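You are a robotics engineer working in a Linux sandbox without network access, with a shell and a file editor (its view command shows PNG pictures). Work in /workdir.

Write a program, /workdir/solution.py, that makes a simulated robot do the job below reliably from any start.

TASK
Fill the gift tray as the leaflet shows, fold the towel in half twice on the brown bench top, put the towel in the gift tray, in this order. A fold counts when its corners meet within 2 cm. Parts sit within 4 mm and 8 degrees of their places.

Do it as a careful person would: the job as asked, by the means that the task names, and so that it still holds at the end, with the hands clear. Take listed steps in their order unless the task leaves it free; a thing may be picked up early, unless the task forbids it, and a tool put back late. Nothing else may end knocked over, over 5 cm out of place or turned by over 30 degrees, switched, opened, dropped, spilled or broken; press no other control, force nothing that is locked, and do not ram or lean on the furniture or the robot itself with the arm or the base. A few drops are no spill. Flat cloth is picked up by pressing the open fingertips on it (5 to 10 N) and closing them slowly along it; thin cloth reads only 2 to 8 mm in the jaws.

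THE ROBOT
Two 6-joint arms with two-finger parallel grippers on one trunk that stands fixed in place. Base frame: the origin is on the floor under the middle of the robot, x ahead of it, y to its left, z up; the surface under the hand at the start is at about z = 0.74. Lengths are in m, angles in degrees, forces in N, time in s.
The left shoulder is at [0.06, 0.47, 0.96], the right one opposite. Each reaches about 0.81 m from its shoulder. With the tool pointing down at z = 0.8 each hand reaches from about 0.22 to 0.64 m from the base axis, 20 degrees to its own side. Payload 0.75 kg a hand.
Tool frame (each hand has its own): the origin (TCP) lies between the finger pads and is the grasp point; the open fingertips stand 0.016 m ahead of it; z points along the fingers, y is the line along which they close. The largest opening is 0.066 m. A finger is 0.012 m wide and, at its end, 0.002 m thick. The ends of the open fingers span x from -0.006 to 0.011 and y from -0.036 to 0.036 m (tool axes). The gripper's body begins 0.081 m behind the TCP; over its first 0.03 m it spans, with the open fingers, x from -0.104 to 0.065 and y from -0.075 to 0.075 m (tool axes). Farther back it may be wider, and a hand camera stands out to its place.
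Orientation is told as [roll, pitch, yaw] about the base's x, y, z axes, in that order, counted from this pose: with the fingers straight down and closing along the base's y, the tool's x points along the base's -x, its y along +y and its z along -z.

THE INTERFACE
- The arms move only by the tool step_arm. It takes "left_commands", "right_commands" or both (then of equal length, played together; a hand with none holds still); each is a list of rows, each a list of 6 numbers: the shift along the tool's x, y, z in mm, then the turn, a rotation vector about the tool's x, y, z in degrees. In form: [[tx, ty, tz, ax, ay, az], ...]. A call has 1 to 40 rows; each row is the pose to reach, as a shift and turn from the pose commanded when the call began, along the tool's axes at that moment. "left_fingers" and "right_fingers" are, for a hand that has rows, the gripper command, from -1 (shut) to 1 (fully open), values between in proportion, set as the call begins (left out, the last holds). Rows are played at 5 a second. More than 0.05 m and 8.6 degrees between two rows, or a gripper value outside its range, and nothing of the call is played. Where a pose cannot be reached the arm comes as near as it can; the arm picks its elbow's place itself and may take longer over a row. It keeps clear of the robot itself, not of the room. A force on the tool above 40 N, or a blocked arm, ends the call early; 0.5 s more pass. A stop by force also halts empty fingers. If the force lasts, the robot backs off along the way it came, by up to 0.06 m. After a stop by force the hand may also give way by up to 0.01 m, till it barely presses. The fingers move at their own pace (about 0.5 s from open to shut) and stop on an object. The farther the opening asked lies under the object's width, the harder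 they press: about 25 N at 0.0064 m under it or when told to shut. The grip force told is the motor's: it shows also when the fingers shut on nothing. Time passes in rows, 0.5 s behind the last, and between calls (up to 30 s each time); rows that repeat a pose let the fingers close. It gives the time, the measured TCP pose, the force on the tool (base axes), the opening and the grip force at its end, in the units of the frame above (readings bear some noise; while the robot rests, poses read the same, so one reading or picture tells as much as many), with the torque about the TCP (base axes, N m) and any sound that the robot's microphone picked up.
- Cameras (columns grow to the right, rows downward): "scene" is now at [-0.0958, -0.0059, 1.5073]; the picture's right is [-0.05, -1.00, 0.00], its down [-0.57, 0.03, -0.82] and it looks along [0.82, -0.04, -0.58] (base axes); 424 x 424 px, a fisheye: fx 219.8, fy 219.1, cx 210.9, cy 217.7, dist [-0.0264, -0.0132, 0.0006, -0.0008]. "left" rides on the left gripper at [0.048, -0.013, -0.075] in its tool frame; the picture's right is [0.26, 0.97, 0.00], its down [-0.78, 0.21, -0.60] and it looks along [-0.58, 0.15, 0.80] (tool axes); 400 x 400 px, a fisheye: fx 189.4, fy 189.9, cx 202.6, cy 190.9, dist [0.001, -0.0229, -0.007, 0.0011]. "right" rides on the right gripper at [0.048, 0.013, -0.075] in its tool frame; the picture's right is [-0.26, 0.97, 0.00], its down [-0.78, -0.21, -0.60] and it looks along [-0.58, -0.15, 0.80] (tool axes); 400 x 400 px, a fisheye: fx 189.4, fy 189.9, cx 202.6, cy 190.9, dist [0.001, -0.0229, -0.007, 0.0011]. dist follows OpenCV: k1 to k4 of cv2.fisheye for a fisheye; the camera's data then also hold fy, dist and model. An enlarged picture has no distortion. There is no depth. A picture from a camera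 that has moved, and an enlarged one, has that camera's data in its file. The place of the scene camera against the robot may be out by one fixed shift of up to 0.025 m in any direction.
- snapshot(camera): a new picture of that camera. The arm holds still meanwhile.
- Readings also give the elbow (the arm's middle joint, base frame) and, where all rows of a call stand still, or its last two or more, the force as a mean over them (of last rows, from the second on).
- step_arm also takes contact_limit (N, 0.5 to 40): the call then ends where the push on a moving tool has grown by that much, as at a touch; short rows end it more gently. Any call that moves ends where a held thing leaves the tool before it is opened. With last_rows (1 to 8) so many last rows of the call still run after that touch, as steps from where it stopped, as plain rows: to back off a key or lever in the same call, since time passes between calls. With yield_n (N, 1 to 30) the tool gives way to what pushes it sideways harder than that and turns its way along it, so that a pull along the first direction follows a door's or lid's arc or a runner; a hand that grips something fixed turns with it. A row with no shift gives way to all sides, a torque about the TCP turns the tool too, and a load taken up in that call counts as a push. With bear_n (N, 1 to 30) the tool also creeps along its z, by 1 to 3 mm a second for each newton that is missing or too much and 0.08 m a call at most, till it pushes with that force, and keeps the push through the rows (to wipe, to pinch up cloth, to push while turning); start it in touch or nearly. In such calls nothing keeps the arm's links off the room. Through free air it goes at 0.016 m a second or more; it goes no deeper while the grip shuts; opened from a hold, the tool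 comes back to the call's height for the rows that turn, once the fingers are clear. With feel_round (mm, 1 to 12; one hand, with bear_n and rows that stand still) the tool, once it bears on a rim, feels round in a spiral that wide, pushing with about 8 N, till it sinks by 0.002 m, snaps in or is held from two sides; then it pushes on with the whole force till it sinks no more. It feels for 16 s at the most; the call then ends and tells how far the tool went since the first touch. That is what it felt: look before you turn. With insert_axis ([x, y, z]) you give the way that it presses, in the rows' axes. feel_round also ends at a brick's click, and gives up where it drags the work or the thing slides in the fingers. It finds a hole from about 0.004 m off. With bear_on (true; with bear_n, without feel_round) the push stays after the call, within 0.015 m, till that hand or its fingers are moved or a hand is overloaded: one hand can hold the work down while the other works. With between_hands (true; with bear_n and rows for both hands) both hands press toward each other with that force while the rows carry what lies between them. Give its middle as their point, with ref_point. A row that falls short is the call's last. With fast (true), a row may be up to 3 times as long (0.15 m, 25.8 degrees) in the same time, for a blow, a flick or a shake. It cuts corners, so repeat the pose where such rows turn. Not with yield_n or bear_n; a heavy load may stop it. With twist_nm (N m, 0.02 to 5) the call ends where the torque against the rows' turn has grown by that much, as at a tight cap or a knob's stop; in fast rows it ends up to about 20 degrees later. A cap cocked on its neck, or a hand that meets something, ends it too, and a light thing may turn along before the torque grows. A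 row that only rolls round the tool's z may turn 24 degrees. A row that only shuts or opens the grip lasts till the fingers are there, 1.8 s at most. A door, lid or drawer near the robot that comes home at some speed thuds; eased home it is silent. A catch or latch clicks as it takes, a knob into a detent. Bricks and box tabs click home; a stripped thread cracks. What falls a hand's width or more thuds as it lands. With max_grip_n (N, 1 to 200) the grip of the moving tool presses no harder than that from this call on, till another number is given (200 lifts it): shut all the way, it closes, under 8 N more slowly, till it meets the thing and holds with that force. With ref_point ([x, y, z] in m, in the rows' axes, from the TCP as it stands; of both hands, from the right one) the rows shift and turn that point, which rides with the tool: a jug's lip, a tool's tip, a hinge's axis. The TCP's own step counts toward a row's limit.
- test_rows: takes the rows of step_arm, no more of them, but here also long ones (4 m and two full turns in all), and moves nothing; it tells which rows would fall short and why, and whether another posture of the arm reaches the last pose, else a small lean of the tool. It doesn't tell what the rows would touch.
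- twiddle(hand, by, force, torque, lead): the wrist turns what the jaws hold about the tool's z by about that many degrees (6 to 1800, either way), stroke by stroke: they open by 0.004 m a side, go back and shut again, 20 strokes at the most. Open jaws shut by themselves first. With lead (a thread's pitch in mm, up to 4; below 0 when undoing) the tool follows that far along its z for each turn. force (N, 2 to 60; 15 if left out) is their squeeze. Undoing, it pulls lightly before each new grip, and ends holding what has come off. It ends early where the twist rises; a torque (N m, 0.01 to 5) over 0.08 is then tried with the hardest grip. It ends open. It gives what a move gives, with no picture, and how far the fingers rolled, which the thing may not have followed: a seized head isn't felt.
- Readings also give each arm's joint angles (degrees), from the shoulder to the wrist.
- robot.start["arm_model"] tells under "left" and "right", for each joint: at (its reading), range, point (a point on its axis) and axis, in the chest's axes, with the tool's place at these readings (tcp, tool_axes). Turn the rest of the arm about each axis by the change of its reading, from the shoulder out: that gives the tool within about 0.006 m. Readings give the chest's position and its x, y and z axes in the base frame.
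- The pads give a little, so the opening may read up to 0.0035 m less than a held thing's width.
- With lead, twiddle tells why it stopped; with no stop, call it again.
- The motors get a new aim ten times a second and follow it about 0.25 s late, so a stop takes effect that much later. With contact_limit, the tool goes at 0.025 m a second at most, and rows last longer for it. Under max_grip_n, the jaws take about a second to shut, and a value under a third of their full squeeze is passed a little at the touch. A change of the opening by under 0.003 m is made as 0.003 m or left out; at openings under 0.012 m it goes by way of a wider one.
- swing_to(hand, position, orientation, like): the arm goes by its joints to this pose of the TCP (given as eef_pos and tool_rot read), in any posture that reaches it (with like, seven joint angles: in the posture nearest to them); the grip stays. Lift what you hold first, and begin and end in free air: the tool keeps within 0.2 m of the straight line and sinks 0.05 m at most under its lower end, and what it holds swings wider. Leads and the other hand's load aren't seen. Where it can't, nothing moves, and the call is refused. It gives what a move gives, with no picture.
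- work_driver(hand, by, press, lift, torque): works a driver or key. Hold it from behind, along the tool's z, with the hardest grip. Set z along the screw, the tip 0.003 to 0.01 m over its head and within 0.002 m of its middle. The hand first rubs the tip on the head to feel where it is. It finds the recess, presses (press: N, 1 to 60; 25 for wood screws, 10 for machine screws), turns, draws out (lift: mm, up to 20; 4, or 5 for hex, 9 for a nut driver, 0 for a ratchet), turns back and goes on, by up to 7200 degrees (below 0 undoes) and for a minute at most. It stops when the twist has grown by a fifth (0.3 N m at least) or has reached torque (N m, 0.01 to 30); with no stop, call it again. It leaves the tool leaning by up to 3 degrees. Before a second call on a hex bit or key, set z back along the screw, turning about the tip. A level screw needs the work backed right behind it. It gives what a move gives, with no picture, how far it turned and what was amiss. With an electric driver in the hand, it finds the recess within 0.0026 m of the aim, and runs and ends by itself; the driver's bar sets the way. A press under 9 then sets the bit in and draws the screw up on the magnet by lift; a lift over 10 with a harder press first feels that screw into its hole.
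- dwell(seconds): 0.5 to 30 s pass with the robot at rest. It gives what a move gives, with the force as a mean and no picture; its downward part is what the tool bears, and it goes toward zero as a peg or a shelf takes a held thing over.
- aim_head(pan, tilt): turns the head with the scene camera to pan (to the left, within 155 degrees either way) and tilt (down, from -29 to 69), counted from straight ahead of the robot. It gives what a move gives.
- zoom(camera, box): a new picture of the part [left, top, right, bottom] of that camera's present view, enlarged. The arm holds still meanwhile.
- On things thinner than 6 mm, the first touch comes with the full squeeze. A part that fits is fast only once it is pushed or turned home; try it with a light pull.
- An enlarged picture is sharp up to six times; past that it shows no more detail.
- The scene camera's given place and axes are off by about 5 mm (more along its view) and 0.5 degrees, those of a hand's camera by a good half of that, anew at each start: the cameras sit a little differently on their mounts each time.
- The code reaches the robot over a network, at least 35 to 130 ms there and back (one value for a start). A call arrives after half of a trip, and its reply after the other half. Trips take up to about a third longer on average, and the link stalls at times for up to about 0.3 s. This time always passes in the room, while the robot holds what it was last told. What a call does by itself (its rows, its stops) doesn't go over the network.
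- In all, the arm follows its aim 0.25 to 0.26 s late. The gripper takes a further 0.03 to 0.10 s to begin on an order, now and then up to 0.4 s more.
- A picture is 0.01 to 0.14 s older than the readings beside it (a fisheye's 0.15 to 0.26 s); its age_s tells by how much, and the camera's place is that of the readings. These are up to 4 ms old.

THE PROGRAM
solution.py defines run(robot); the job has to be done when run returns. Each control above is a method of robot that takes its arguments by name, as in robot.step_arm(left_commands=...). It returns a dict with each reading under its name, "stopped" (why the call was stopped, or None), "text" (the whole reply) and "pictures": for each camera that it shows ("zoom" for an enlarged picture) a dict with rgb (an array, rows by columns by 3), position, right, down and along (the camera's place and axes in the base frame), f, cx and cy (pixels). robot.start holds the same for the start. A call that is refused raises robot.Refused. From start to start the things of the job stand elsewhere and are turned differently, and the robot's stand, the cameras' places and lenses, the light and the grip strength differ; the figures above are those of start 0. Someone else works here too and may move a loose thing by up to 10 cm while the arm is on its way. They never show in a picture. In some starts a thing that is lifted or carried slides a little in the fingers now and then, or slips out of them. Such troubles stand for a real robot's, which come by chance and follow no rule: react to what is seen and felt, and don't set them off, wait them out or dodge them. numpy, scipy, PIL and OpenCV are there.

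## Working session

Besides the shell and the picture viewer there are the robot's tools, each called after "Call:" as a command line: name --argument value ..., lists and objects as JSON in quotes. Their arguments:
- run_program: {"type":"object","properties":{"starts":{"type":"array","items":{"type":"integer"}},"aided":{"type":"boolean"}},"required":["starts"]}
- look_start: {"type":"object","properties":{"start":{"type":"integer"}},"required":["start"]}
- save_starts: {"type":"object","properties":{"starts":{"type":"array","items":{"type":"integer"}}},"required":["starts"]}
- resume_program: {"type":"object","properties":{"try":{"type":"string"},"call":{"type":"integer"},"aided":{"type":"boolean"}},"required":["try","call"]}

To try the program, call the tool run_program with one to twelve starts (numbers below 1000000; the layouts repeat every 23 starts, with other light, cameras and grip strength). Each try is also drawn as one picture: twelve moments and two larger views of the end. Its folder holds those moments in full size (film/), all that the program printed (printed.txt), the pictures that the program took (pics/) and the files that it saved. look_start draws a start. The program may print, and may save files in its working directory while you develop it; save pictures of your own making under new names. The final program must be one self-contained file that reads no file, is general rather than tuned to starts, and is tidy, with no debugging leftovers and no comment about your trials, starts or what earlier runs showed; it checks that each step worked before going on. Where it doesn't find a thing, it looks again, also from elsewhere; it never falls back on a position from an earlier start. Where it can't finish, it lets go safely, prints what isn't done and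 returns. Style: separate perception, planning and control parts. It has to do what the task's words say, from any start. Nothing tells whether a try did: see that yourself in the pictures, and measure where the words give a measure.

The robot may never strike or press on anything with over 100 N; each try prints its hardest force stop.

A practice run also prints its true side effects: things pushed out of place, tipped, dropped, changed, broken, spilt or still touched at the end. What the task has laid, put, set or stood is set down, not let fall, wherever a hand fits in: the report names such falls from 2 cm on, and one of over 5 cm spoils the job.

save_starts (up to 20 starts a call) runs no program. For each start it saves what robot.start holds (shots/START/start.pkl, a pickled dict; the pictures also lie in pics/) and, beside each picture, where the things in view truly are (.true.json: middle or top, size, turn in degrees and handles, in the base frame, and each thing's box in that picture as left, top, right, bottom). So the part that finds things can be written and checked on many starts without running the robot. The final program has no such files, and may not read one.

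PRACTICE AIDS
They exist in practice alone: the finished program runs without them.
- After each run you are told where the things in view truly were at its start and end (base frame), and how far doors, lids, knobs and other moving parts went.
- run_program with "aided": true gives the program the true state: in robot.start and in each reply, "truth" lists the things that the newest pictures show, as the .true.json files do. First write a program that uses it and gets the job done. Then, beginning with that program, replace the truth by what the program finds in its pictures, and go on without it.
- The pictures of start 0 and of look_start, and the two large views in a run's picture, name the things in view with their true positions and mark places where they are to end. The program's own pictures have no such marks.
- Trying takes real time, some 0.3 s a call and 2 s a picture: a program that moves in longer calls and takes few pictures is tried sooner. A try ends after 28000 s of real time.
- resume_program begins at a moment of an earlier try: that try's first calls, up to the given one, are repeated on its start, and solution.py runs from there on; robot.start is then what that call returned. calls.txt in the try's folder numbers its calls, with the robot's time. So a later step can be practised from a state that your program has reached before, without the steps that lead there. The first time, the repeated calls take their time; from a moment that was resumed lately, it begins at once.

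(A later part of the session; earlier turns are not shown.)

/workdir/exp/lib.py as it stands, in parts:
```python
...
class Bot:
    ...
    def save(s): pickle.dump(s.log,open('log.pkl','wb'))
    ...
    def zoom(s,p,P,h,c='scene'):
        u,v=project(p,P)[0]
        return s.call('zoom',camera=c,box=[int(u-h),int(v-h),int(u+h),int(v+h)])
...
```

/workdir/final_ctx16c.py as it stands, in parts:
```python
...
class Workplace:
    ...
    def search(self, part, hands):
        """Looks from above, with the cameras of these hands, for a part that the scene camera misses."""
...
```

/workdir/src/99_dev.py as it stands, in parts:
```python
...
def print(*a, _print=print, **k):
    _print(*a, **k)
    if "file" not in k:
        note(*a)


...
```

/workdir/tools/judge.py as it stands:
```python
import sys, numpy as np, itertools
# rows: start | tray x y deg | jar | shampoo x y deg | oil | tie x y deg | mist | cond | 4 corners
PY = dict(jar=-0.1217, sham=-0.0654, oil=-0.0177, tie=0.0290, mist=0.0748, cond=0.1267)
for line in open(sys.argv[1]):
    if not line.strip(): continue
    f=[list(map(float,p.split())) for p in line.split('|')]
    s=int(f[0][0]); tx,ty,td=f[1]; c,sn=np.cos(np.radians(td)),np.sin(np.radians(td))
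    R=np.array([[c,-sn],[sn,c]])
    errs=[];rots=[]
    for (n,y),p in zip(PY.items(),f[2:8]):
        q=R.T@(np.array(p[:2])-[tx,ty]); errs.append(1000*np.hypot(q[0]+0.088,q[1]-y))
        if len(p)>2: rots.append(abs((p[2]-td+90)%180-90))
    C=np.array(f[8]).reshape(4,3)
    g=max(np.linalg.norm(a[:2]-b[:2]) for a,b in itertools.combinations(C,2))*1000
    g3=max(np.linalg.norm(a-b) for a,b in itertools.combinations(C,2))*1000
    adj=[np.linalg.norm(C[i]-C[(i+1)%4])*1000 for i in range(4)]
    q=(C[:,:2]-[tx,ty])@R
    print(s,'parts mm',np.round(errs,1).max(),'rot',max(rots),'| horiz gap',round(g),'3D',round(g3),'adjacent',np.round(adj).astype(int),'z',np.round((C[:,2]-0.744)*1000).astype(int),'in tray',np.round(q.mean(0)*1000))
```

Call:
run_program --starts '[195,196,197,198,199,200,201,202,203,204,205,206]'

```text
start 195: the program ran to its end; ended at 951 s after 450 calls; force stops 0; side effects: none; picture: runs/108_start195/film.png
truly, at the start (base frame, m): gift tray middle [0.489, -0.276, 0.76], turned -159.0 degrees; hair mask jar middle [0.309, -0.003, 0.765], turned -157.0 degrees; shampoo bar box middle [0.361, 0.098, 0.775], turned 6.0 degrees; hair oil bottle middle [0.692, 0.111, 0.785], turned -28.0 degrees; hair tie box middle [0.559, 0.016, 0.78], turned 94.0 degrees; hair mist bottle middle [0.582, 0.088, 0.789], turned -115.0 degrees; conditioner bottle middle [0.481, -0.037, 0.799], turned 172.0 degrees; towel middle [0.417, 0.367, 0.758], its own corners [[0.304, 0.456, 0.743], [0.422, 0.388, 0.743], [0.578, 0.286, 0.743], [0.34, 0.218, 0.743]], 37% lying open; brown bench top top [0.605, 0.12, 0.74], turned -90.0 degrees; gift tray top [0.458, -0.288, 0.744], turned -159.0 degrees
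truly, at the end (base frame, m): gift tray middle [0.489, -0.276, 0.76], turned -159.0 degrees; hair mask jar middle [0.529, -0.13, 0.769], turned 148.0 degrees; shampoo bar box middle [0.548, -0.182, 0.779], turned 21.0 degrees; hair oil bottle middle [0.566, -0.228, 0.789], turned -52.0 degrees; hair tie box middle [0.581, -0.272, 0.784], turned 21.0 degrees; hair mist bottle middle [0.599, -0.314, 0.793], turned 145.0 degrees; conditioner bottle middle [0.618, -0.362, 0.803], turned 175.0 degrees; towel middle [0.468, -0.298, 0.756], its own corners [[0.568, -0.375, 0.765], [0.572, -0.373, 0.747], [0.581, -0.37, 0.747], [0.573, -0.373, 0.76]], 27% lying open; brown bench top top [0.605, 0.12, 0.74], turned -90.0 degrees; gift tray top [0.458, -0.287, 0.744], turned -159.0 degrees; sun fluid box middle [0.535, -0.72, 0.789], turned -75.0 degrees; wide lock lid middle [0.45, -0.795, 0.757], turned -99.0 degrees; tall security case middle [0.555, -0.81, 0.783], turned -78.0 degrees
The gift tray is filled, with the folded towel in it.

start 196: the program ran to its end; ended at 857 s after 401 calls; force stops 0; side effects: none; picture: runs/108_start196/film.png
truly, at the start (base frame, m): gift tray middle [0.428, -0.246, 0.76], turned -90.0 degrees; hair mask jar middle [0.351, -0.063, 0.765], turned -108.0 degrees; shampoo bar box middle [0.395, 0.144, 0.775], turned -47.0 degrees; hair oil bottle middle [0.491, 0.089, 0.785], turned -55.0 degrees; hair tie box middle [0.318, 0.083, 0.78], turned -28.0 degrees; hair mist bottle middle [0.451, -0.005, 0.789], turned -66.0 degrees; conditioner bottle middle [0.552, 0.052, 0.799], turned -78.0 degrees; towel middle [0.336, 0.352, 0.758], its own corners [[0.257, 0.47, 0.743], [0.342, 0.371, 0.743],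 [0.459, 0.218, 0.743], [0.216, 0.231, 0.743]], 37% lying open; brown bench top top [0.555, 0.12, 0.74], turned -90.0 degrees; gift tray top [0.428, -0.279, 0.744], turned -90.0 degrees; gift set leaflet middle [0.731, -0.245, 0.873], turned -95.0 degrees
truly, at the end (base frame, m): gift tray middle [0.429, -0.25, 0.76], turned -89.0 degrees; hair mask jar middle [0.305, -0.164, 0.769], turned -107.0 degrees; shampoo bar box middle [0.361, -0.162, 0.779], turned -89.0 degrees; hair oil bottle middle [0.41, -0.162, 0.789], turned -95.0 degrees; hair tie box middle [0.457, -0.16, 0.784], turned -90.0 degrees; hair mist bottle middle [0.503, -0.161, 0.793], turned -95.0 degrees; conditioner bottle middle [0.554, -0.159, 0.803], turned -122.0 degrees; towel middle [0.45, -0.28, 0.756], its own corners [[0.558, -0.206, 0.757], [0.54, -0.209, 0.746], [0.535, -0.196, 0.751], [0.556, -0.195, 0.747]], 28% lying open; brown bench top top [0.555, 0.12, 0.74], turned -90.0 degrees; gift tray top [0.429, -0.283, 0.744], turned -89.0 degrees; sun fluid box middle [0.485, -0.72, 0.789], turned -75.0 degrees; wide lock lid middle [0.4, -0.795, 0.757], turned -99.0 degrees; tall security case middle [0.505, -0.81, 0.783], turned -78.0 degrees
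The gift tray is filled, with the folded towel in it.

start 197: the program ran to its end; ended at 986 s after 451 calls; force stops 1, the hardest at 40 N; side effects: none; picture: runs/108_start197/film.png
truly, at the start (base frame, m): gift tray middle [0.556, -0.271, 0.76], turned -116.0 degrees; hair mask jar middle [0.316, 0.121, 0.765], turned -97.0 degrees; shampoo bar box middle [0.485, 0.02, 0.775], turned 104.0 degrees; hair oil bottle middle [0.356, 0.015, 0.785], turned 72.0 degrees; hair tie box middle [0.313, -0.162, 0.78], turned 166.0 degrees; hair mist bottle middle [0.585, 0.054, 0.789], turned -65.0 degrees; conditioner bottle middle [0.658, 0.116, 0.799], turned -68.0 degrees; towel middle [0.538, 0.317, 0.759], its own corners [[0.465, 0.443, 0.743], [0.545, 0.336, 0.743], [0.659, 0.185, 0.743], [0.413, 0.217, 0.743]], 34% lying open; gift tray top [0.541, -0.3, 0.744], turned -116.0 degrees
truly, at the end (base frame, m): gift tray middle [0.559, -0.27, 0.76], turned -116.0 degrees; hair mask jar middle [0.488, -0.138, 0.769], turned -122.0 degrees; shampoo bar box middle [0.539, -0.162, 0.779], turned 64.0 degrees; hair oil bottle middle [0.581, -0.182, 0.789], turned -8.0 degrees; hair tie box middle [0.623, -0.203, 0.784], turned -116.0 degrees; hair mist bottle middle [0.665, -0.223, 0.793], turned -142.0 degrees; conditioner bottle middle [0.712, -0.245, 0.803], turned 173.0 degrees; towel middle [0.565, -0.304, 0.756], its own corners [[0.687, -0.281, 0.77], [0.691, -0.286, 0.747], [0.69, -0.275, 0.748], [0.687, -0.273, 0.768]], 27% lying open; brown bench top top [0.655, 0.07, 0.74], turned -90.0 degrees; gift tray top [0.545, -0.3, 0.744], turned -116.0 degrees; wide lock lid middle [0.5, -0.845, 0.757], turned -99.0 degrees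; sun fluid box middle [0.585, -0.77, 0.789], turned -75.0 degrees
Setback: the arm stopped in row 6 (right hand): the held thing left the tool; the commanded pose is now the measured one.
Setback: the arm stopped in row 2 (right hand): the force on the tool passed its limit at 40 N (the readings are from after the stop); the commanded pose is now the measured one.
The gift tray is filled, with the folded towel in it.

start 198: the program ran to its end; ended at 810 s after 393 calls; force stops 0; side effects: none; picture: runs/108_start198/film.png
truly, at the start (base frame, m): gift tray middle [0.463, -0.397, 0.76], turned 24.0 degrees; hair mask jar middle [0.307, 0.005, 0.765], turned 178.0 degrees; shampoo bar box middle [0.531, -0.09, 0.775], turned 143.0 degrees; hair oil bottle middle [0.371, -0.071, 0.785], turned 84.0 degrees; hair tie box middle [0.295, -0.141, 0.78], turned 120.0 degrees; hair mist bottle middle [0.603, -0.102, 0.789], turned -75.0 degrees; conditioner bottle middle [0.412, -0.147, 0.799], turned -168.0 degrees; towel middle [0.396, 0.221, 0.757], its own corners [[0.3, 0.32, 0.765], [0.404, 0.243, 0.743], [0.547, 0.107, 0.743], [0.299, 0.088, 0.743]], 36% lying open; brown bench top top [0.605, -0.03, 0.74], turned -90.0 degrees; gift tray top [0.493, -0.384, 0.744], turned 24.0 degrees
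truly, at the end (base frame, m): gift tray middle [0.463, -0.397, 0.76], turned 24.0 degrees; hair mask jar middle [0.432, -0.544, 0.769], turned -173.0 degrees; shampoo bar box middle [0.41, -0.493, 0.779], turned 24.0 degrees; hair oil bottle middle [0.391, -0.448, 0.789], turned -24.0 degrees; hair tie box middle [0.371, -0.407, 0.784], turned 23.0 degrees; hair mist bottle middle [0.353, -0.364, 0.793], turned -138.0 degrees; conditioner bottle middle [0.332, -0.317, 0.803], turned -122.0 degrees; towel middle [0.505, -0.399, 0.756], its own corners [[0.615, -0.464, 0.764], [0.612, -0.467, 0.747], [0.622, -0.463, 0.749], [0.62, -0.459, 0.76]], 28% lying open; brown bench top top [0.605, -0.03, 0.74], turned -90.0 degrees; gift tray top [0.493, -0.384, 0.744], turned 24.0 degrees
Setback: the arm stopped in row 7 (right hand): the held thing left the tool; the commanded pose is now the measured one.
The gift tray is filled, with the folded towel in it.

start 199: the program ran to its end; ended at 787 s after 372 calls; force stops 1, the hardest at 40 N; side effects: none; picture: runs/108_start199/film.png
truly, at the start (base frame, m): gift tray middle [0.436, -0.301, 0.76], turned -88.0 degrees; hair mask jar middle [0.316, -0.009, 0.765], turned -15.0 degrees; shampoo bar box middle [0.448, 0.063, 0.775], turned 68.0 degrees; hair oil bottle middle [0.275, 0.089, 0.785], turned 10.0 degrees; hair tie box middle [0.338, -0.131, 0.78], turned 54.0 degrees; hair mist bottle middle [0.47, -0.079, 0.789], turned -114.0 degrees; conditioner bottle middle [0.549, -0.01, 0.799], turned 73.0 degrees; towel middle [0.413, 0.318, 0.758], its own corners [[0.296, 0.406, 0.743], [0.415, 0.339, 0.743], [0.577, 0.243, 0.743], [0.338, 0.171, 0.743]], 35% lying open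; brown bench top top [0.555, 0.07, 0.74], turned -90.0 degrees; gift tray top [0.437, -0.334, 0.744], turned -88.0 degrees; gift set leaflet middle [0.757, -0.28, 0.873], turned -82.0 degrees
truly, at the end (base frame, m): gift tray middle [0.436, -0.303, 0.76], turned -87.0 degrees; hair mask jar middle [0.31, -0.22, 0.769], turned -12.0 degrees; shampoo bar box middle [0.366, -0.217, 0.779], turned 93.0 degrees; hair oil bottle middle [0.415, -0.216, 0.789], turned -63.0 degrees; hair tie box middle [0.462, -0.214, 0.784], turned 92.0 degrees; hair mist bottle middle [0.506, -0.211, 0.793], turned -141.0 degrees; conditioner bottle middle [0.559, -0.208, 0.803], turned 30.0 degrees; towel middle [0.46, -0.323, 0.756], its own corners [[0.565, -0.26, 0.779], [0.564, -0.25, 0.747], [0.568, -0.244, 0.75], [0.566, -0.244, 0.756]], 27% lying open; brown bench top top [0.555, 0.07, 0.74], turned -90.0 degrees; gift tray top [0.437, -0.336, 0.744], turned -87.0 degrees; sun fluid box middle [0.485, -0.77, 0.789], turned -75.0 degrees; wide lock lid middle [0.4, -0.845, 0.757], turned -99.0 degrees; tall security case middle [0.505, -0.86, 0.783], turned -78.0 degrees
Setback: the arm stopped in row 2 (right hand): the force on the tool passed its limit at 40 N (the readings are from after the stop); the commanded pose is now the measured one.
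The gift tray is filled, with the folded towel in it.

start 200: the program ran to its end; ended at 785 s after 392 calls; force stops 0; side effects: none; picture: runs/108_start200/film.png
truly, at the start (base frame, m): gift tray middle [0.48, -0.325, 0.76], turned -73.0 degrees; hair mask jar middle [0.41, 0.019, 0.765], turned -107.0 degrees; shampoo bar box middle [0.578, -0.01, 0.775], turned -3.0 degrees; hair oil bottle middle [0.384, -0.063, 0.785], turned 105.0 degrees; hair tie box middle [0.329, -0.043, 0.78], turned 116.0 degrees; hair mist bottle middle [0.617, -0.078, 0.789], turned -120.0 degrees; conditioner bottle middle [0.457, -0.075, 0.799], turned 110.0 degrees; towel middle [0.479, 0.275, 0.758], its own corners [[0.35, 0.345, 0.743], [0.478, 0.296, 0.743], [0.623, 0.212, 0.743], [0.414, 0.121, 0.743]], 36% lying open; brown bench top top [0.605, 0.02, 0.74], turned -90.0 degrees; gift tray top [0.49, -0.356, 0.744], turned -73.0 degrees
truly, at the end (base frame, m): gift tray middle [0.481, -0.324, 0.76], turned -73.0 degrees; hair mask jar middle [0.338, -0.276, 0.769], turned -165.0 degrees; shampoo bar box middle [0.393, -0.26, 0.779], turned 107.0 degrees; hair oil bottle middle [0.439, -0.245, 0.789], turned 106.0 degrees; hair tie box middle [0.485, -0.232, 0.784], turned 106.0 degrees; hair mist bottle middle [0.528, -0.218, 0.793], turned -149.0 degrees; conditioner bottle middle [0.577, -0.203, 0.803], turned 97.0 degrees; towel middle [0.478, -0.366, 0.756], its own corners [[0.395, -0.464, 0.759], [0.407, -0.457, 0.747], [0.403, -0.472, 0.747], [0.404, -0.472, 0.756]], 27% lying open; brown bench top top [0.605, 0.02, 0.74], turned -90.0 degrees; gift tray top [0.491, -0.356, 0.744], turned -73.0 degrees; sun fluid box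 middle [0.535, -0.82, 0.789], turned -75.0 degrees; wide lock lid middle [0.45, -0.895, 0.757], turned -99.0 degrees
The gift tray is filled, with the folded towel in it.

start 201: the program ran to its end; ended at 828 s after 412 calls; force stops 0; side effects: none; picture: runs/108_start201/film.png
truly, at the start (base frame, m): gift tray middle [0.537, -0.426, 0.76], turned 8.0 degrees; hair mask jar middle [0.331, -0.157, 0.765], turned 19.0 degrees; shampoo bar box middle [0.65, -0.114, 0.775], turned -159.0 degrees; hair oil bottle middle [0.49, -0.214, 0.785], turned 179.0 degrees; hair tie box middle [0.567, -0.045, 0.78], turned 169.0 degrees; hair mist bottle middle [0.571, -0.163, 0.789], turned -83.0 degrees; conditioner bottle middle [0.399, -0.006, 0.799], turned 101.0 degrees; towel middle [0.416, 0.235, 0.758], its own corners [[0.294, 0.315, 0.743], [0.417, 0.257, 0.743], [0.559, 0.156, 0.743], [0.341, 0.086, 0.743]], 36% lying open; brown bench top top [0.605, -0.03, 0.74], turned -90.0 degrees; gift tray top [0.569, -0.421, 0.744], turned 8.0 degrees; gift set leaflet middle [0.802, -0.244, 0.873], turned -92.0 degrees
truly, at the end (base frame, m): gift tray middle [0.535, -0.426, 0.76], turned 8.0 degrees; hair mask jar middle [0.464, -0.558, 0.769], turned -64.0 degrees; shampoo bar box middle [0.457, -0.503, 0.779], turned -172.0 degrees; hair oil bottle middle [0.451, -0.455, 0.789], turned 82.0 degrees; hair tie box middle [0.444, -0.408, 0.784], turned 7.0 degrees; hair mist bottle middle [0.437, -0.364, 0.793], turned 149.0 degrees; conditioner bottle middle [0.431, -0.313, 0.803], turned 123.0 degrees; towel middle [0.57, -0.433, 0.756], its own corners [[0.664, -0.52, 0.769], [0.646, -0.528, 0.747], [0.657, -0.531, 0.75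], [0.667, -0.518, 0.765]], 28% lying open; brown bench top top [0.605, -0.03, 0.74], turned -90.0 degrees; gift tray top [0.568, -0.422, 0.744], turned 8.0 degrees; sun fluid box middle [0.535, -0.87, 0.789], turned -75.0 degrees
The gift tray is filled, with the folded towel in it.

start 202: the program ran to its end; ended at 845 s after 371 calls; force stops 0; side effects: none; picture: runs/108_start202/film.png
truly, at the start (base frame, m): gift tray middle [0.448, -0.332, 0.76], turned -85.0 degrees; hair mask jar middle [0.327, -0.105, 0.765], turned -113.0 degrees; shampoo bar box middle [0.289, 0.036, 0.775], turned 145.0 degrees; hair oil bottle middle [0.444, 0.035, 0.785], turned -71.0 degrees; hair tie box middle [0.556, -0.084, 0.78], turned -37.0 degrees; hair mist bottle middle [0.548, -0.144, 0.789], turned -118.0 degrees; conditioner bottle middle [0.441, -0.051, 0.799], turned -67.0 degrees; towel middle [0.363, 0.272, 0.758], its own corners [[0.255, 0.351, 0.766], [0.36, 0.293, 0.743], [0.505, 0.228, 0.743], [0.316, 0.116, 0.743]], 33% lying open; brown bench top top [0.605, 0.02, 0.74], turned -90.0 degrees; gift tray top [0.451, -0.365, 0.744], turned -85.0 degrees; gift set leaflet middle [0.773, -0.285, 0.873], turned -78.0 degrees
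truly, at the end (base frame, m): gift tray middle [0.447, -0.333, 0.76], turned -84.0 degrees; hair mask jar middle [0.317, -0.257, 0.769], turned -108.0 degrees; shampoo bar box middle [0.372, -0.252, 0.779], turned 96.0 degrees; hair oil bottle middle [0.421, -0.247, 0.789], turned -65.0 degrees; hair tie box middle [0.468, -0.242, 0.784], turned -85.0 degrees; hair mist bottle middle [0.513, -0.238, 0.793], turned -128.0 degrees; conditioner bottle middle [0.564, -0.232, 0.803], turned -107.0 degrees; towel middle [0.475, -0.359, 0.756], its own corners [[0.571, -0.273, 0.775], [0.57, -0.278, 0.747], [0.565, -0.268, 0.746], [0.569, -0.268, 0.761]], 27% lying open; brown bench top top [0.605, 0.02, 0.74], turned -90.0 degrees; gift tray top [0.45, -0.366, 0.744], turned -84.0 degrees; sun fluid box middle [0.535, -0.82, 0.789], turned -75.0 degrees; wide lock lid middle [0.45, -0.895, 0.757], turned -99.0 degrees
The gift tray is filled, with the folded towel in it.

start 203: the program ran to its end; ended at 954 s after 436 calls; force stops 0; side effects: none; picture: runs/108_start203/film.png
truly, at the start (base frame, m): gift tray middle [0.466, -0.284, 0.76], turned -93.0 degrees; hair mask jar middle [0.323, -0.001, 0.765], turned 148.0 degrees; shampoo bar box middle [0.468, -0.093, 0.775], turned -84.0 degrees; hair oil bottle middle [0.63, 0.061, 0.785], turned -84.0 degrees; hair tie box middle [0.425, 0.056, 0.78], turned -134.0 degrees; hair mist bottle middle [0.565, 0.025, 0.789], turned -89.0 degrees; conditioner bottle middle [0.511, 0.001, 0.799], turned 85.0 degrees; towel middle [0.506, 0.348, 0.759], its own corners [[0.417, 0.432, 0.775], [0.508, 0.365, 0.743], [0.669, 0.255, 0.743], [0.422, 0.202, 0.743]], 35% lying open; brown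 bench top top [0.655, 0.07, 0.74], turned -90.0 degrees; gift tray top [0.464, -0.317, 0.744], turned -93.0 degrees
truly, at the end (base frame, m): gift tray middle [0.465, -0.284, 0.76], turned -93.0 degrees; hair mask jar middle [0.35, -0.188, 0.769], turned 125.0 degrees; shampoo bar box middle [0.405, -0.193, 0.779], turned -94.0 degrees; hair oil bottle middle [0.453, -0.194, 0.789], turned -168.0 degrees; hair tie box middle [0.501, -0.198, 0.784], turned -94.0 degrees; hair mist bottle middle [0.546, -0.2, 0.793], turned -36.0 degrees; conditioner bottle middle [0.598, -0.203, 0.803], turned 52.0 degrees; towel middle [0.49, -0.314, 0.756], its own corners [[0.601, -0.247, 0.773], [0.586, -0.253, 0.746], [0.582, -0.238, 0.749], [0.593, -0.239, 0.757]], 27% lying open; brown bench top top [0.655, 0.07, 0.74], turned -90.0 degrees; gift tray top [0.463, -0.317, 0.744], turned -93.0 degrees; sun fluid box middle [0.585, -0.77, 0.789], turned -75.0 degrees; wide lock lid middle [0.5, -0.845, 0.757], turned -99.0 degrees
Setback: the hair mist bottle is not in the hand as it was.
Setback: a layer of the towel slipped from the fingers.
The gift tray is filled, with the folded towel in it.

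start 204: the program ran to its end; ended at 802 s after 390 calls; force stops 0; side effects: none; picture: runs/108_start204/film.png
truly, at the start (base frame, m): gift tray middle [0.485, -0.315, 0.76], turned 26.0 degrees; hair mask jar middle [0.472, 0.07, 0.765], turned 142.0 degrees; shampoo bar box middle [0.437, -0.03, 0.775], turned 24.0 degrees; hair oil bottle middle [0.506, 0.001, 0.785], turned 87.0 degrees; hair tie box middle [0.548, 0.073, 0.78], turned 179.0 degrees; hair mist bottle middle [0.575, -0.073, 0.789], turned -70.0 degrees; conditioner bottle middle [0.342, -0.053, 0.799], turned -50.0 degrees; towel middle [0.514, 0.318, 0.758], its own corners [[0.397, 0.395, 0.743], [0.52, 0.338, 0.743], [0.685, 0.253, 0.743], [0.453, 0.162, 0.743]], 37% lying open; gift tray top [0.514, -0.3, 0.744], turned 26.0 degrees
truly, at the end (base frame, m): gift tray middle [0.485, -0.315, 0.76], turned 26.0 degrees; hair mask jar middle [0.459, -0.463, 0.769], turned -178.0 degrees; shampoo bar box middle [0.433, -0.412, 0.779], turned 25.0 degrees; hair oil bottle middle [0.413, -0.368, 0.789], turned -21.0 degrees; hair tie box middle [0.392, -0.327, 0.784], turned 25.0 degrees; hair mist bottle middle [0.372, -0.286, 0.793], turned -119.0 degrees; conditioner bottle middle [0.351, -0.238, 0.803], turned -23.0 degrees; towel middle [0.527, -0.304, 0.755], its own corners [[0.634, -0.371, 0.771], [0.632, -0.373, 0.747], [0.641, -0.368, 0.75], [0.641, -0.367, 0.763]], 28% lying open; brown bench top top [0.655, 0.07, 0.74], turned -90.0 degrees; gift tray top [0.514, -0.3, 0.744], turned 26.0 degrees; sun fluid box middle [0.585, -0.77, 0.789], turned -75.0 degrees; wide lock lid middle [0.5, -0.845, 0.757], turned -99.0 degrees
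The gift tray is filled, with the folded towel in it.

start 205: the program ran to its end; ended at 983 s after 481 calls; force stops 0; side effects: none; picture: runs/108_start205/film.png
truly, at the start (base frame, m): gift tray middle [0.441, -0.224, 0.76], turned 79.0 degrees; hair mask jar middle [0.492, 0.061, 0.765], turned -29.0 degrees; shampoo bar box middle [0.611, 0.081, 0.775], turned 19.0 degrees; hair oil bottle middle [0.348, -0.002, 0.785], turned 137.0 degrees; hair tie box middle [0.298, 0.061, 0.78], turned 58.0 degrees; hair mist bottle middle [0.596, 0.015, 0.789], turned -58.0 degrees; conditioner bottle middle [0.455, -0.026, 0.799], turned -86.0 degrees; towel middle [0.413, 0.395, 0.757], its own corners [[0.353, 0.523, 0.743], [0.425, 0.412, 0.743], [0.507, 0.255, 0.743], [0.285, 0.289, 0.743]], 36% lying open; brown bench top top [0.605, 0.12, 0.74], turned -90.0 degrees; gift tray top [0.447, -0.192, 0.744], turned 79.0 degrees
truly, at the end (base frame, m): gift tray middle [0.435, -0.241, 0.76], turned 82.0 degrees; hair mask jar middle [0.544, -0.344, 0.769], turned 38.0 degrees; shampoo bar box middle [0.487, -0.336, 0.779], turned 82.0 degrees; hair oil bottle middle [0.44, -0.331, 0.789], turned 84.0 degrees; hair tie box middle [0.394, -0.324, 0.784], turned 82.0 degrees; hair mist bottle middle [0.348, -0.317, 0.793], turned 178.0 degrees; conditioner bottle middle [0.297, -0.31, 0.803], turned -108.0 degrees; towel middle [0.457, -0.205, 0.756], its own corners [[0.568, -0.141, 0.769], [0.567, -0.148, 0.747], [0.57, -0.141, 0.747], [0.568, -0.14, 0.754]], 27% lying open; brown bench top top [0.605, 0.12, 0.74], turned -90.0 degrees; gift tray top [0.439, -0.208, 0.744], turned 82.0 degrees; sun fluid box middle [0.535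, -0.72, 0.789], turned -75.0 degrees; wide lock lid middle [0.45, -0.795, 0.757], turned -99.0 degrees; tall security case middle [0.555, -0.81, 0.783], turned -78.0 degrees
Setback: the hair mask jar is not where it was.
The gift tray is filled, with the folded towel in it.

start 206: the program ran to its end; ended at 846 s after 417 calls; force stops 0; side effects: none; picture: runs/108_start206/film.png
truly, at the start (base frame, m): gift tray middle [0.471, -0.349, 0.76], turned -103.0 degrees; hair mask jar middle [0.31, -0.019, 0.765], turned -104.0 degrees; shampoo bar box middle [0.379, -0.129, 0.775], turned -69.0 degrees; hair oil bottle middle [0.526, 0.0, 0.785], turned 9.0 degrees; hair tie box middle [0.539, -0.081, 0.78], turned 126.0 degrees; hair mist bottle middle [0.478, -0.066, 0.789], turned -104.0 degrees; conditioner bottle middle [0.598, 0.023, 0.799], turned 34.0 degrees; towel middle [0.367, 0.244, 0.758], its own corners [[0.248, 0.324, 0.743], [0.369, 0.264, 0.743], [0.53, 0.169, 0.743], [0.297, 0.093, 0.743]], 36% lying open; brown bench top top [0.605, 0.02, 0.74], turned -90.0 degrees; gift tray top [0.464, -0.381, 0.744], turned -103.0 degrees
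truly, at the end (base frame, m): gift tray middle [0.472, -0.349, 0.76], turned -103.0 degrees; hair mask jar middle [0.372, -0.235, 0.769], turned -117.0 degrees; shampoo bar box middle [0.427, -0.248, 0.779], turned -103.0 degrees; hair oil bottle middle [0.474, -0.259, 0.789], turned -49.0 degrees; hair tie box middle [0.521, -0.27, 0.784], turned -104.0 degrees; hair mist bottle middle [0.565, -0.28, 0.793], turned -148.0 degrees; conditioner bottle middle [0.616, -0.291, 0.803], turned 5.0 degrees; towel middle [0.488, -0.379, 0.756], its own corners [[0.602, -0.332, 0.76], [0.606, -0.347, 0.747], [0.611, -0.333, 0.747], [0.588, -0.324, 0.773]], 29% lying open; brown bench top top [0.605, 0.02, 0.74], turned -90.0 degrees; gift tray top [0.464, -0.381, 0.744], turned -103.0 degrees; sun fluid box middle [0.535, -0.82, 0.789], turned -75.0 degrees; wide lock lid middle [0.45, -0.895, 0.757], turned -99.0 degrees
The gift tray is filled, with the folded towel in it.
```

```bash
cd /workdir; cat > /tmp/b108.txt <<'E'
195|0.489 -0.276 -159|0.529 -0.13|0.548 -0.182 21|0.566 -0.228|0.581 -0.272 21|0.599 -0.314|0.618 -0.362|0.568 -0.375 0.765 0.572 -0.373 0.747 0.581 -0.37 0.747 0.573 -0.373 0.76
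196|0.429 -0.25 -89|0.305 -0.164|0.361 -0.162 -89|0.41 -0.162|0.457 -0.16 -90|0.503 -0.161|0.554 -0.159|0.558 -0.206 0.757 0.54 -0.209 0.746 0.535 -0.196 0.751 0.556 -0.195 0.747
197|0.559 -0.27 -116|0.488 -0.138|0.539 -0.162 64|0.581 -0.182|0.623 -0.203 -116|0.665 -0.223|0.712 -0.245|0.687 -0.281 0.77 0.691 -0.286 0.747 0.69 -0.275 0.748 0.687 -0.273 0.768
198|0.463 -0.397 24|0.432 -0.544|0.41 -0.493 24|0.391 -0.448|0.371 -0.407 23|0.353 -0.364|0.332 -0.317|0.615 -0.464 0.764 0.612 -0.467 0.747 0.622 -0.463 0.749 0.62 -0.459 0.76
199|0.436 -0.303 -87|0.31 -0.22|0.366 -0.217 93|0.415 -0.216|0.462 -0.214 92|0.506 -0.211|0.559 -0.208|0.565 -0.26 0.779 0.564 -0.25 0.747 0.568 -0.244 0.75 0.566 -0.244 0.756
200|0.481 -0.324 -73|0.338 -0.276|0.393 -0.26 107|0.439 -0.245|0.485 -0.232 106|0.528 -0.218|0.577 -0.203|0.395 -0.464 0.759 0.407 -0.457 0.747 0.403 -0.472 0.747 0.404 -0.472 0.756
201|0.535 -0.426 8|0.464 -0.558|0.457 -0.503 -172|0.451 -0.455|0.444 -0.408 7|0.437 -0.364|0.431 -0.313|0.664 -0.52 0.769 0.646 -0.528 0.747 0.657 -0.531 0.75 0.667 -0.518 0.765
202|0.447 -0.333 -84|0.317 -0.257|0.372 -0.252 96|0.421 -0.247|0.468 -0.242 -85|0.513 -0.238|0.564 -0.232|0.571 -0.273 0.775 0.57 -0.278 0.747 0.565 -0.268 0.746 0.569 -0.268 0.761
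203|0.465 -0.284 -93|0.35 -0.188|0.405 -0.193 -94|0.453 -0.194|0.501 -0.198 -94|0.546 -0.2|0.598 -0.203|0.601 -0.247 0.773 0.586 -0.253 0.746 0.582 -0.238 0.749 0.593 -0.239 0.757
204|0.485 -0.315 26|0.459 -0.463|0.433 -0.412 25|0.413 -0.368|0.392 -0.327 25|0.372 -0.286|0.351 -0.238|0.634 -0.371 0.771 0.632 -0.373 0.747 0.641 -0.368 0.75 0.641 -0.367 0.763
205|0.435 -0.241 82|0.544 -0.344|0.487 -0.336 82|0.44 -0.331|0.394 -0.324 82|0.348 -0.317|0.297 -0.31|0.568 -0.141 0.769 0.567 -0.148 0.747 0.57 -0.141 0.747 0.568 -0.14 0.754
206|0.472 -0.349 -103|0.372 -0.235|0.427 -0.248 -103|0.474 -0.259|0.521 -0.27 -104|0.565 -0.28|0.616 -0.291|0.602 -0.332 0.76 0.606 -0.347 0.747 0.611 -0.333 0.747 0.588 -0.324 0.773
E
python3 tools/judge.py /tmp/b108.txt; python3 tools/judge.py /tmp/b102.txt; python3 - <<'E'
import numpy as np
for f in ('/tmp/b108.txt','/tmp/b102.txt'):
  for line in open(f):
    p=line.split('|'); C=np.array(list(map(float,p[8].split()))).reshape(4,3)[:,:2]*1000
    print(p[0],[round(np.linalg.norm(C[a]-C[b])) for a,b in ((0,3),(1,2),(0,1),(2,3),(0,2),(1,3))],end='; ')
  print()
E
```

```text
195 parts mm 1.7 rot 0.0 | horiz gap 14 3D 23 adjacent [19  9 16  7] z [21  3  3 16] in tray [-44. 121.]
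196 parts mm 1.6 rot 1.0 | horiz gap 25 3D 26 adjacent [21 15 21 15] z [13  2  7  3] in tray [-46. 119.]
197 parts mm 1.5 rot 0.0 | horiz gap 14 3D 25 adjacent [24 11 20  8] z [26  3  4 24] in tray [-49. 120.]
198 parts mm 1.5 rot 1.0 | horiz gap 11 3D 18 adjacent [18 11 12  8] z [20  3  5 16] in tray [ 114. -123.]
199 parts mm 1.7 rot 1.0 | horiz gap 16 3D 34 adjacent [34  8  6 28] z [35  3  6 12] in tray [-47. 132.]
200 parts mm 2.1 rot 1.0 | horiz gap 16 3D 18 adjacent [18 16  9 12] z [15  3  3 12] in tray [ 113. -117.]
201 parts mm 1.5 rot 1.0 | horiz gap 23 3D 30 adjacent [30 12 22  5] z [25  3  6 21] in tray [ 109. -114.]
202 parts mm 1.4 rot 1.0 | horiz gap 11 3D 30 adjacent [28 11 16 15] z [31  3  2 17] in tray [-48. 127.]
203 parts mm 2.6 rot 1.0 | horiz gap 21 3D 32 adjacent [31 16 14 20] z [29  2  5 13] in tray [-46. 123.]
204 parts mm 1.8 rot 1.0 | horiz gap 11 3D 24 adjacent [24 11 13 11] z [27  3  6 19] in tray [ 113. -116.]
205 parts mm 1.3 rot 0.0 | horiz gap 8 3D 23 adjacent [23  8  7 15] z [25  3  3 10] in tray [ 116. -118.]
206 parts mm 1.5 rot 1.0 | horiz gap 29 3D 39 adjacent [20 15 36 21] z [16  3  3 29] in tray [-44. 123.]
151 parts mm 1.6 rot 0.0 | horiz gap 11 3D 32 adjacent [31 10  7 30] z [34  4  3  6] in tray [-46. 131.]
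152 parts mm 2.2 rot 1.0 | horiz gap 12 3D 29 adjacent [29  6  7 21] z [31  3  7 14] in tray [ 114. -121.]
153 parts mm 1.7 rot 0.0 | horiz gap 8 3D 23 adjacent [22  8  9 15] z [25  3  3 12] in tray [-50. 133.]
154 parts mm 1.3 rot 0.0 | horiz gap 12 3D 23 adjacent [23 12  9  9] z [23  2  6 15] in tray [ 115. -113.]
155 parts mm 1.5 rot 0.0 | horiz gap 16 3D 30 adjacent [30 14  8 18] z [28  3  3 10] in tray [ 115. -107.]
156 parts mm 1.3 rot 2.0 | horiz gap 13 3D 22 adjacent [22 12 14  9] z [24  3  3 17] in tray [-47. 122.]
157 parts mm 1.5 rot 1.0 | horiz gap 13 3D 33 adjacent [33  7  7 27] z [35  3  5 12] in tray [-47. 121.]
158 parts mm 1.6 rot 1.0 | horiz gap 13 3D 25 adjacent [25  6 10 16] z [26  3  8 17] in tray [ 114. -120.]
159 parts mm 1.4 rot 0.0 | horiz gap 18 3D 28 adjacent [28 18 10 16] z [27  3  3 12] in tray [ 110. -126.]
160 parts mm 2.4 rot 1.0 | horiz gap 9 3D 27 adjacent [26  8  9 20] z [29  3  3 11] in tray [-49. 130.]
161 parts mm 1.8 rot 1.0 | horiz gap 13 3D 25 adjacent [25 12 12 10] z [25  3  3 15] in tray [-49. 105.]
162 parts mm 1.1 rot 0.0 | horiz gap 19 3D 25 adjacent [25 19 10 14] z [24  3  2 11] in tray [-48. 129.]
195 [5, 9, 4, 9, 14, 1]; 196 [11, 14, 18, 21, 25, 21]; 197 [8, 11, 6, 4, 7, 14]; 198 [7, 11, 4, 4, 7, 11]; 199 [16, 7, 10, 2, 16, 6]; 200 [12, 16, 14, 1, 11, 15]; 201 [4, 11, 20, 16, 13, 23]; 202 [5, 11, 5, 4, 8, 10]; 203 [11, 16, 16, 11, 21, 16]; 204 [8, 10, 3, 1, 8, 11]; 205 [1, 8, 7, 2, 2, 8]; 206 [16, 15, 16, 25, 9, 29]; 
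151 [11, 9, 6, 7, 6, 11]; 152 [12, 4, 9, 0, 12, 4]; 153 [7, 8, 1, 1, 7, 8]; 154 [5, 11, 10, 1, 4, 12]; 155 [2, 14, 16, 4, 6, 15]; 156 [6, 12, 7, 2, 5, 13]; 157 [13, 7, 8, 2, 13, 8]; 158 [13, 3, 11, 4, 13, 6]; 159 [6, 18, 14, 4, 9, 14]; 160 [9, 8, 1, 4, 9, 8]; 161 [3, 12, 11, 3, 1, 13]; 162 [4, 19, 13, 5, 6, 16]; 
```

```bash
cd /workdir; diff final_ctx16b.py final_ctx16c.py; cat > /tmp/t11.py <<'E'
import sys,re,glob,numpy as np
np.set_printoptions(precision=1,suppress=True,linewidth=170)
def load(pre):
  R=[]
  for d in sorted(glob.glob(f'/workdir/runs/{pre}_*')):
    try: L=open(d+'/notes.txt').read().splitlines()
    except: continue
    S={'d':d[-12:]}
    for l in L:
        m=re.search(r'STAT (\w+) (-?\d+) c2 (\[.*?\]) c1 (\[.*?\]) c3 (\[.*?\]) c4 (\[.*?\]) tips (\[.*\]) (\[[\d., ]*\]) gaps (\[.*\])',l)
        if m: S.setdefault(m[1],[eval(x) for x in m.groups()[1:]])
    if 'end' in S and max(S['end'][7])<60: R.append(S)
  return R
if __name__=='__main__':
 for grp in (['099'],['100'],['101'],['105'],['107']):
  R=sum(map(load,grp),[])
  print(grp,len(R))
  for st in ('square','packet','in','end'):
    A=np.array([S[st][2][:2]+S[st][3][:2]+S[st][4][:2] for S in R],float)
    if st=='square': A[:,4:]-=A[:,:2]; 
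    G=np.array([max(S[st][7][:2] if st=='square' else S[st][7]) for S in R])
    print('  %-7s'%st,'c1',A.mean(0)[:2],A.std(0)[:2],'c3',A.mean(0)[2:4],A.std(0)[2:4],'c4',A.mean(0)[4:],A.std(0)[4:],'gap',G.mean().round(1),sorted(G.tolist())[-4:])
E
python3 /tmp/t11.py
```

```text
1722c1722
< LANDING = {"left": (0.008, -0.022), "right": (-0.003, 0.002)}
---
> LANDING = {"left": (0.0065, -0.022), "right": (-0.005, 0.002)}
['099'] 12
  square  c1 [  0.3 255.9] [3.9 1.4] c3 [ 0.6 -6.7] [3.2 2.3] c4 [  0.8 -14.2] [2.6 4.8] gap 14.4 [16, 17, 17, 26]
  packet  c1 [-2.8  9.2] [5.6 6. ] c3 [-0.1 -7.9] [2.1 2.8] c4 [-2. -4.] [3.7 3. ] gap 18.8 [22, 23, 26, 29]
  in      c1 [-7.2  2.9] [6.6 4.1] c3 [ -0.9 -16.4] [6.5 2. ] c4 [ -5.7 -10.8] [5.2 3.1] gap 21.8 [22, 25, 25, 36]
  end     c1 [-4.7  1.2] [7.6 4.1] c3 [-0.7 -7. ] [6.4 2. ] c4 [-4.1 -7.2] [5.7 2.2] gap 12.7 [13, 14, 21, 26]
['100'] 9
  square  c1 [ -0.3 255.7] [2.9 1.2] c3 [ 3.2 -7.8] [5.2 3.8] c4 [  2. -17.] [5.3 4.1] gap 18.0 [18, 21, 21, 25]
  packet  c1 [-2.1  4. ] [3.6 4.8] c3 [ 2.1 -9.6] [4.8 3.8] c4 [ 1.3 -6.1] [8.8 5.2] gap 18.3 [17, 20, 25, 28]
  in      c1 [-1.3  0.7] [4.6 4.8] c3 [  1.1 -15.6] [6.  4.8] c4 [  1.  -10.3] [8.5 4.8] gap 19.7 [20, 23, 26, 27]
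  end     c1 [-0.4 -1. ] [5.1 3.7] c3 [ 1.7 -9.2] [6.  2.3] c4 [ 2.3 -8.1] [9.8 2.4] gap 13.6 [13, 13, 15, 28]
['101'] 11
  square  c1 [  1.8 255.8] [3.2 1.1] c3 [ 0.6 -6.5] [1.9 1.8] c4 [ -0.3 -13.2] [2.8 3.5] gap 13.6 [16, 17, 17, 18]
  packet  c1 [0.4 1.7] [5.1 4.2] c3 [ 0.3 -8.6] [1.9 2. ] c4 [  0.  -12.1] [4. 6.] gap 16.2 [17, 17, 18, 28]
  in      c1 [-4.9 -0.8] [4.8 7. ] c3 [ -4.5 -16.3] [3.3 7.6] c4 [ -4.2 -17.4] [3.1 5.8] gap 22.3 [24, 26, 26, 28]
  end     c1 [-2.1 -1.7] [4.2 6.3] c3 [-3.7 -8.5] [3.5 3.7] c4 [-2.8 -9.4] [3.2 3.3] gap 12.5 [13, 14, 14, 20]
['105'] 12
  square  c1 [  1.8 255.8] [4.2 1.1] c3 [ 3.2 -7.4] [5.3 2.1] c4 [  0.6 -15.4] [4.4 4.2] gap 15.8 [18, 18, 20, 24]
  packet  c1 [-0.8  3.7] [4.5 5.3] c3 [ 3.  -8.6] [4.3 2.8] c4 [-0.8 -4.8] [3.7 4. ] gap 15.0 [17, 17, 20, 29]
  in      c1 [-1.7 -2.8] [5.  6.3] c3 [  3.  -16.5] [5.6 4.7] c4 [ -0.8 -14.2] [6.3 6.9] gap 20.4 [20, 25, 27, 28]
  end     c1 [ 0.1 -3.8] [5.3 6.8] c3 [  3.4 -10.4] [5.5 3. ] c4 [ 0.3 -9.6] [6.3 4.3] gap 14.9 [16, 16, 19, 27]
['107'] 8
  square  c1 [  0.5 255.5] [2.6 1.1] c3 [ 1.5 -8.1] [2.8 1.2] c4 [ -0.2 -15.2] [3.8 1.6] gap 15.6 [16, 17, 18, 18]
  packet  c1 [-0.4  4.8] [4.3 4.8] c3 [-0.5 -6.4] [2.7 2.2] c4 [ -1.2 -10.1] [5.8 4.5] gap 16.9 [19, 19, 19, 21]
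  in      c1 [1.2 5.8] [7.2 6.3] c3 [  4.6 -10.4] [5.2 9.6] c4 [ 2.6 -9.5] [7.5 8. ] gap 23.4 [20, 27, 29, 36]
  end     c1 [3.8 6.1] [7.4 5.4] c3 [ 5.4 -5. ] [5.8 6.6] c4 [ 3.9 -5. ] [7.3 4.7] gap 17.0 [19, 19, 19, 27]
```

```bash
cd /workdir; cat > /tmp/t12.py <<'E'
import numpy as np,sys
np.set_printoptions(precision=1,suppress=True,linewidth=170)
for f in sys.argv[1:]:
  A=[]
  for line in open(f):
    p=line.split('|'); tx,ty,td=map(float,p[1].split()); C=np.array(list(map(float,p[8].split()))).reshape(4,3)
    c,s=np.cos(np.radians(td)),np.sin(np.radians(td)); q=(C[:,:2]-[tx,ty])@np.array([[c,-s],[s,c]])-[0.033,0]
    e=-np.sign(q[0,1]); loc=np.c_[e*q[:,1],-e*q[:,0]]+[0.122,0.083]
    loc=loc*1000; A.append(np.r_[loc[1],(loc[[0,2,3]]-loc[1]).ravel()])
    print(p[0],'insert' if e<0 else 'wall  ','c2',loc[1].round(),'c1',(loc[0]-loc[1]).round(),'c3',(loc[2]-loc[1]).round(),'c4',(loc[3]-loc[1]).round(),'z',((C[:,2]-0.74)*1000).round())
  print(np.mean(A,0),np.std(A,0))
E
python3 /tmp/t12.py /tmp/b102.txt /tmp/b108.txt
```

```text
151 insert c2 [-6.  9.] c1 [-6. -1.] c3 [-7. -7.] c4 [ -1. -11.] z [38.  8.  7. 10.]
152 wall   c2 [3. 1.] c1 [-4.  8.] c3 [-2. -4.] c4 [-2. -4.] z [35.  7. 11. 18.]
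153 insert c2 [-11.   5.] c1 [-0. -1.] c3 [-0. -8.] c4 [ 1. -8.] z [29.  7.  7. 16.]
154 wall   c2 [10.  9.] c1 [  1. -10.] c3 [ -2. -11.] c4 [ -4. -11.] z [27.  6. 10. 19.]
155 wall   c2 [ 9. 11.] c1 [ 10. -13.] c3 [  4. -14.] c4 [  8. -12.] z [32.  7.  7. 14.]
156 insert c2 [-2. 11.] c1 [ 1. -7.] c3 [  2. -12.] c4 [  4. -12.] z [28.  7.  7. 21.]
157 insert c2 [-3.  4.] c1 [3. 7.] c3 [ 4. -6.] c4 [ 6. -6.] z [39.  7.  9. 16.]
158 wall   c2 [5. 1.] c1 [-3. 10.] c3 [-1. -3.] c4 [-6. -3.] z [30.  7. 12. 21.]
159 wall   c2 [-6. 17.] c1 [  7. -12.] c3 [  1. -18.] c4 [  2. -14.] z [31.  7.  7. 16.]
160 insert c2 [-7.  5.] c1 [-0.  1.] c3 [-4. -7.] c4 [ 1. -8.] z [33.  7.  7. 15.]
161 insert c2 [19. 10.] c1 [ -1. -11.] c3 [ -1. -12.] c4 [ -4. -12.] z [29.  7.  7. 19.]
162 insert c2 [-14.  12.] c1 [  8. -10.] c3 [ 12. -15.] c4 [  7. -15.] z [28.  7.  6. 15.]
[-0.2  7.9  1.3 -3.2  0.6 -9.7  1.  -9.6] [9.1 4.5 4.8 8.1 4.6 4.6 4.4 3.8]
195 insert c2 [2. 7.] c1 [-0.  4.] c3 [-0. -9.] c4 [-0. -1.] z [25.  7.  7. 20.]
196 insert c2 [10. 11.] c1 [-18.  -3.] c3 [  5. -13.] c4 [-16. -14.] z [17.  6. 11.  7.]
197 insert c2 [-4.  7.] c1 [ 6. -3.] c3 [ 6. -9.] c4 [  9. -10.] z [30.  7.  8. 28.]
198 wall   c2 [-3.  8.] c1 [ 2. -4.] c3 [ -0. -11.] c4 [  4. -11.] z [24.  7.  9. 20.]
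199 insert c2 [-9.  4.] c1 [-0. 10.] c3 [-4. -6.] c4 [-2. -6.] z [39.  7. 10. 16.]
200 wall   c2 [12. 10.] c1 [-14.  -3.] c3 [ -8. -13.] c4 [ -7. -13.] z [19.  7.  7. 16.]
201 wall   c2 [ 6. 20.] c1 [  5. -19.] c3 [ -5. -10.] c4 [  7. -22.] z [29.  7. 10. 25.]
202 insert c2 [-6.  8.] c1 [-2. -5.] c3 [  4. -10.] c4 [ -0. -10.] z [35.  7.  6. 21.]
203 insert c2 [ 3. 13.] c1 [-15.  -7.] c3 [  5. -15.] c4 [ -6. -14.] z [33.  6.  9. 17.]
204 wall   c2 [5. 9.] c1 [ 1. -3.] c3 [  1. -10.] c4 [  1. -11.] z [31.  7. 10. 23.]
205 wall   c2 [4. 6.] c1 [-0. -7.] c3 [-2. -7.] c4 [ 0. -8.] z [29.  7.  7. 14.]
206 insert c2 [-8. 18.] c1 [  7. -14.] c3 [ -2. -15.] c4 [ 23. -18.] z [20.  7.  7. 33.]
[  1.1  10.1  -2.3  -4.3  -0.2 -10.8   1.  -11.5] [6.6 4.7 8.1 7.1 4.2 2.6 9.2 5.3]
```

```bash
cd /workdir; python3 - <<'E'
from PIL import Image
import glob
W=Image.new('RGB',(1600,1200))
for i,s in enumerate((196,201,203,206)):
    z=sorted(glob.glob(f'runs/108_start{s}/pics/*zoom.png')); r=sorted(glob.glob(f'runs/108_start{s}/pics/*right.png'))
    last_scene=sorted(glob.glob(f'runs/108_start{s}/pics/*scene.png'))[-2]
    rs=[f for f in r if f.split('/')[-1][:3]>last_scene.split('/')[-1][:3]]
    print(s,[f[-13:] for f in rs])
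    for j,f in enumerate([rs[0],rs[-1],z[-1]]):
        W.paste(Image.open(f).convert('RGB').resize((400,400)),(i*400,j*400))
W.save('view/a.png')
E
```

```text
196 ['402_right.png', '429_right.png', '435_right.png', '441_right.png']
201 ['418_right.png', '443_right.png', '450_right.png']
203 ['437_right.png', '463_right.png', '470_right.png', '476_right.png']
206 ['416_right.png', '442_right.png', '449_right.png', '455_right.png']
```

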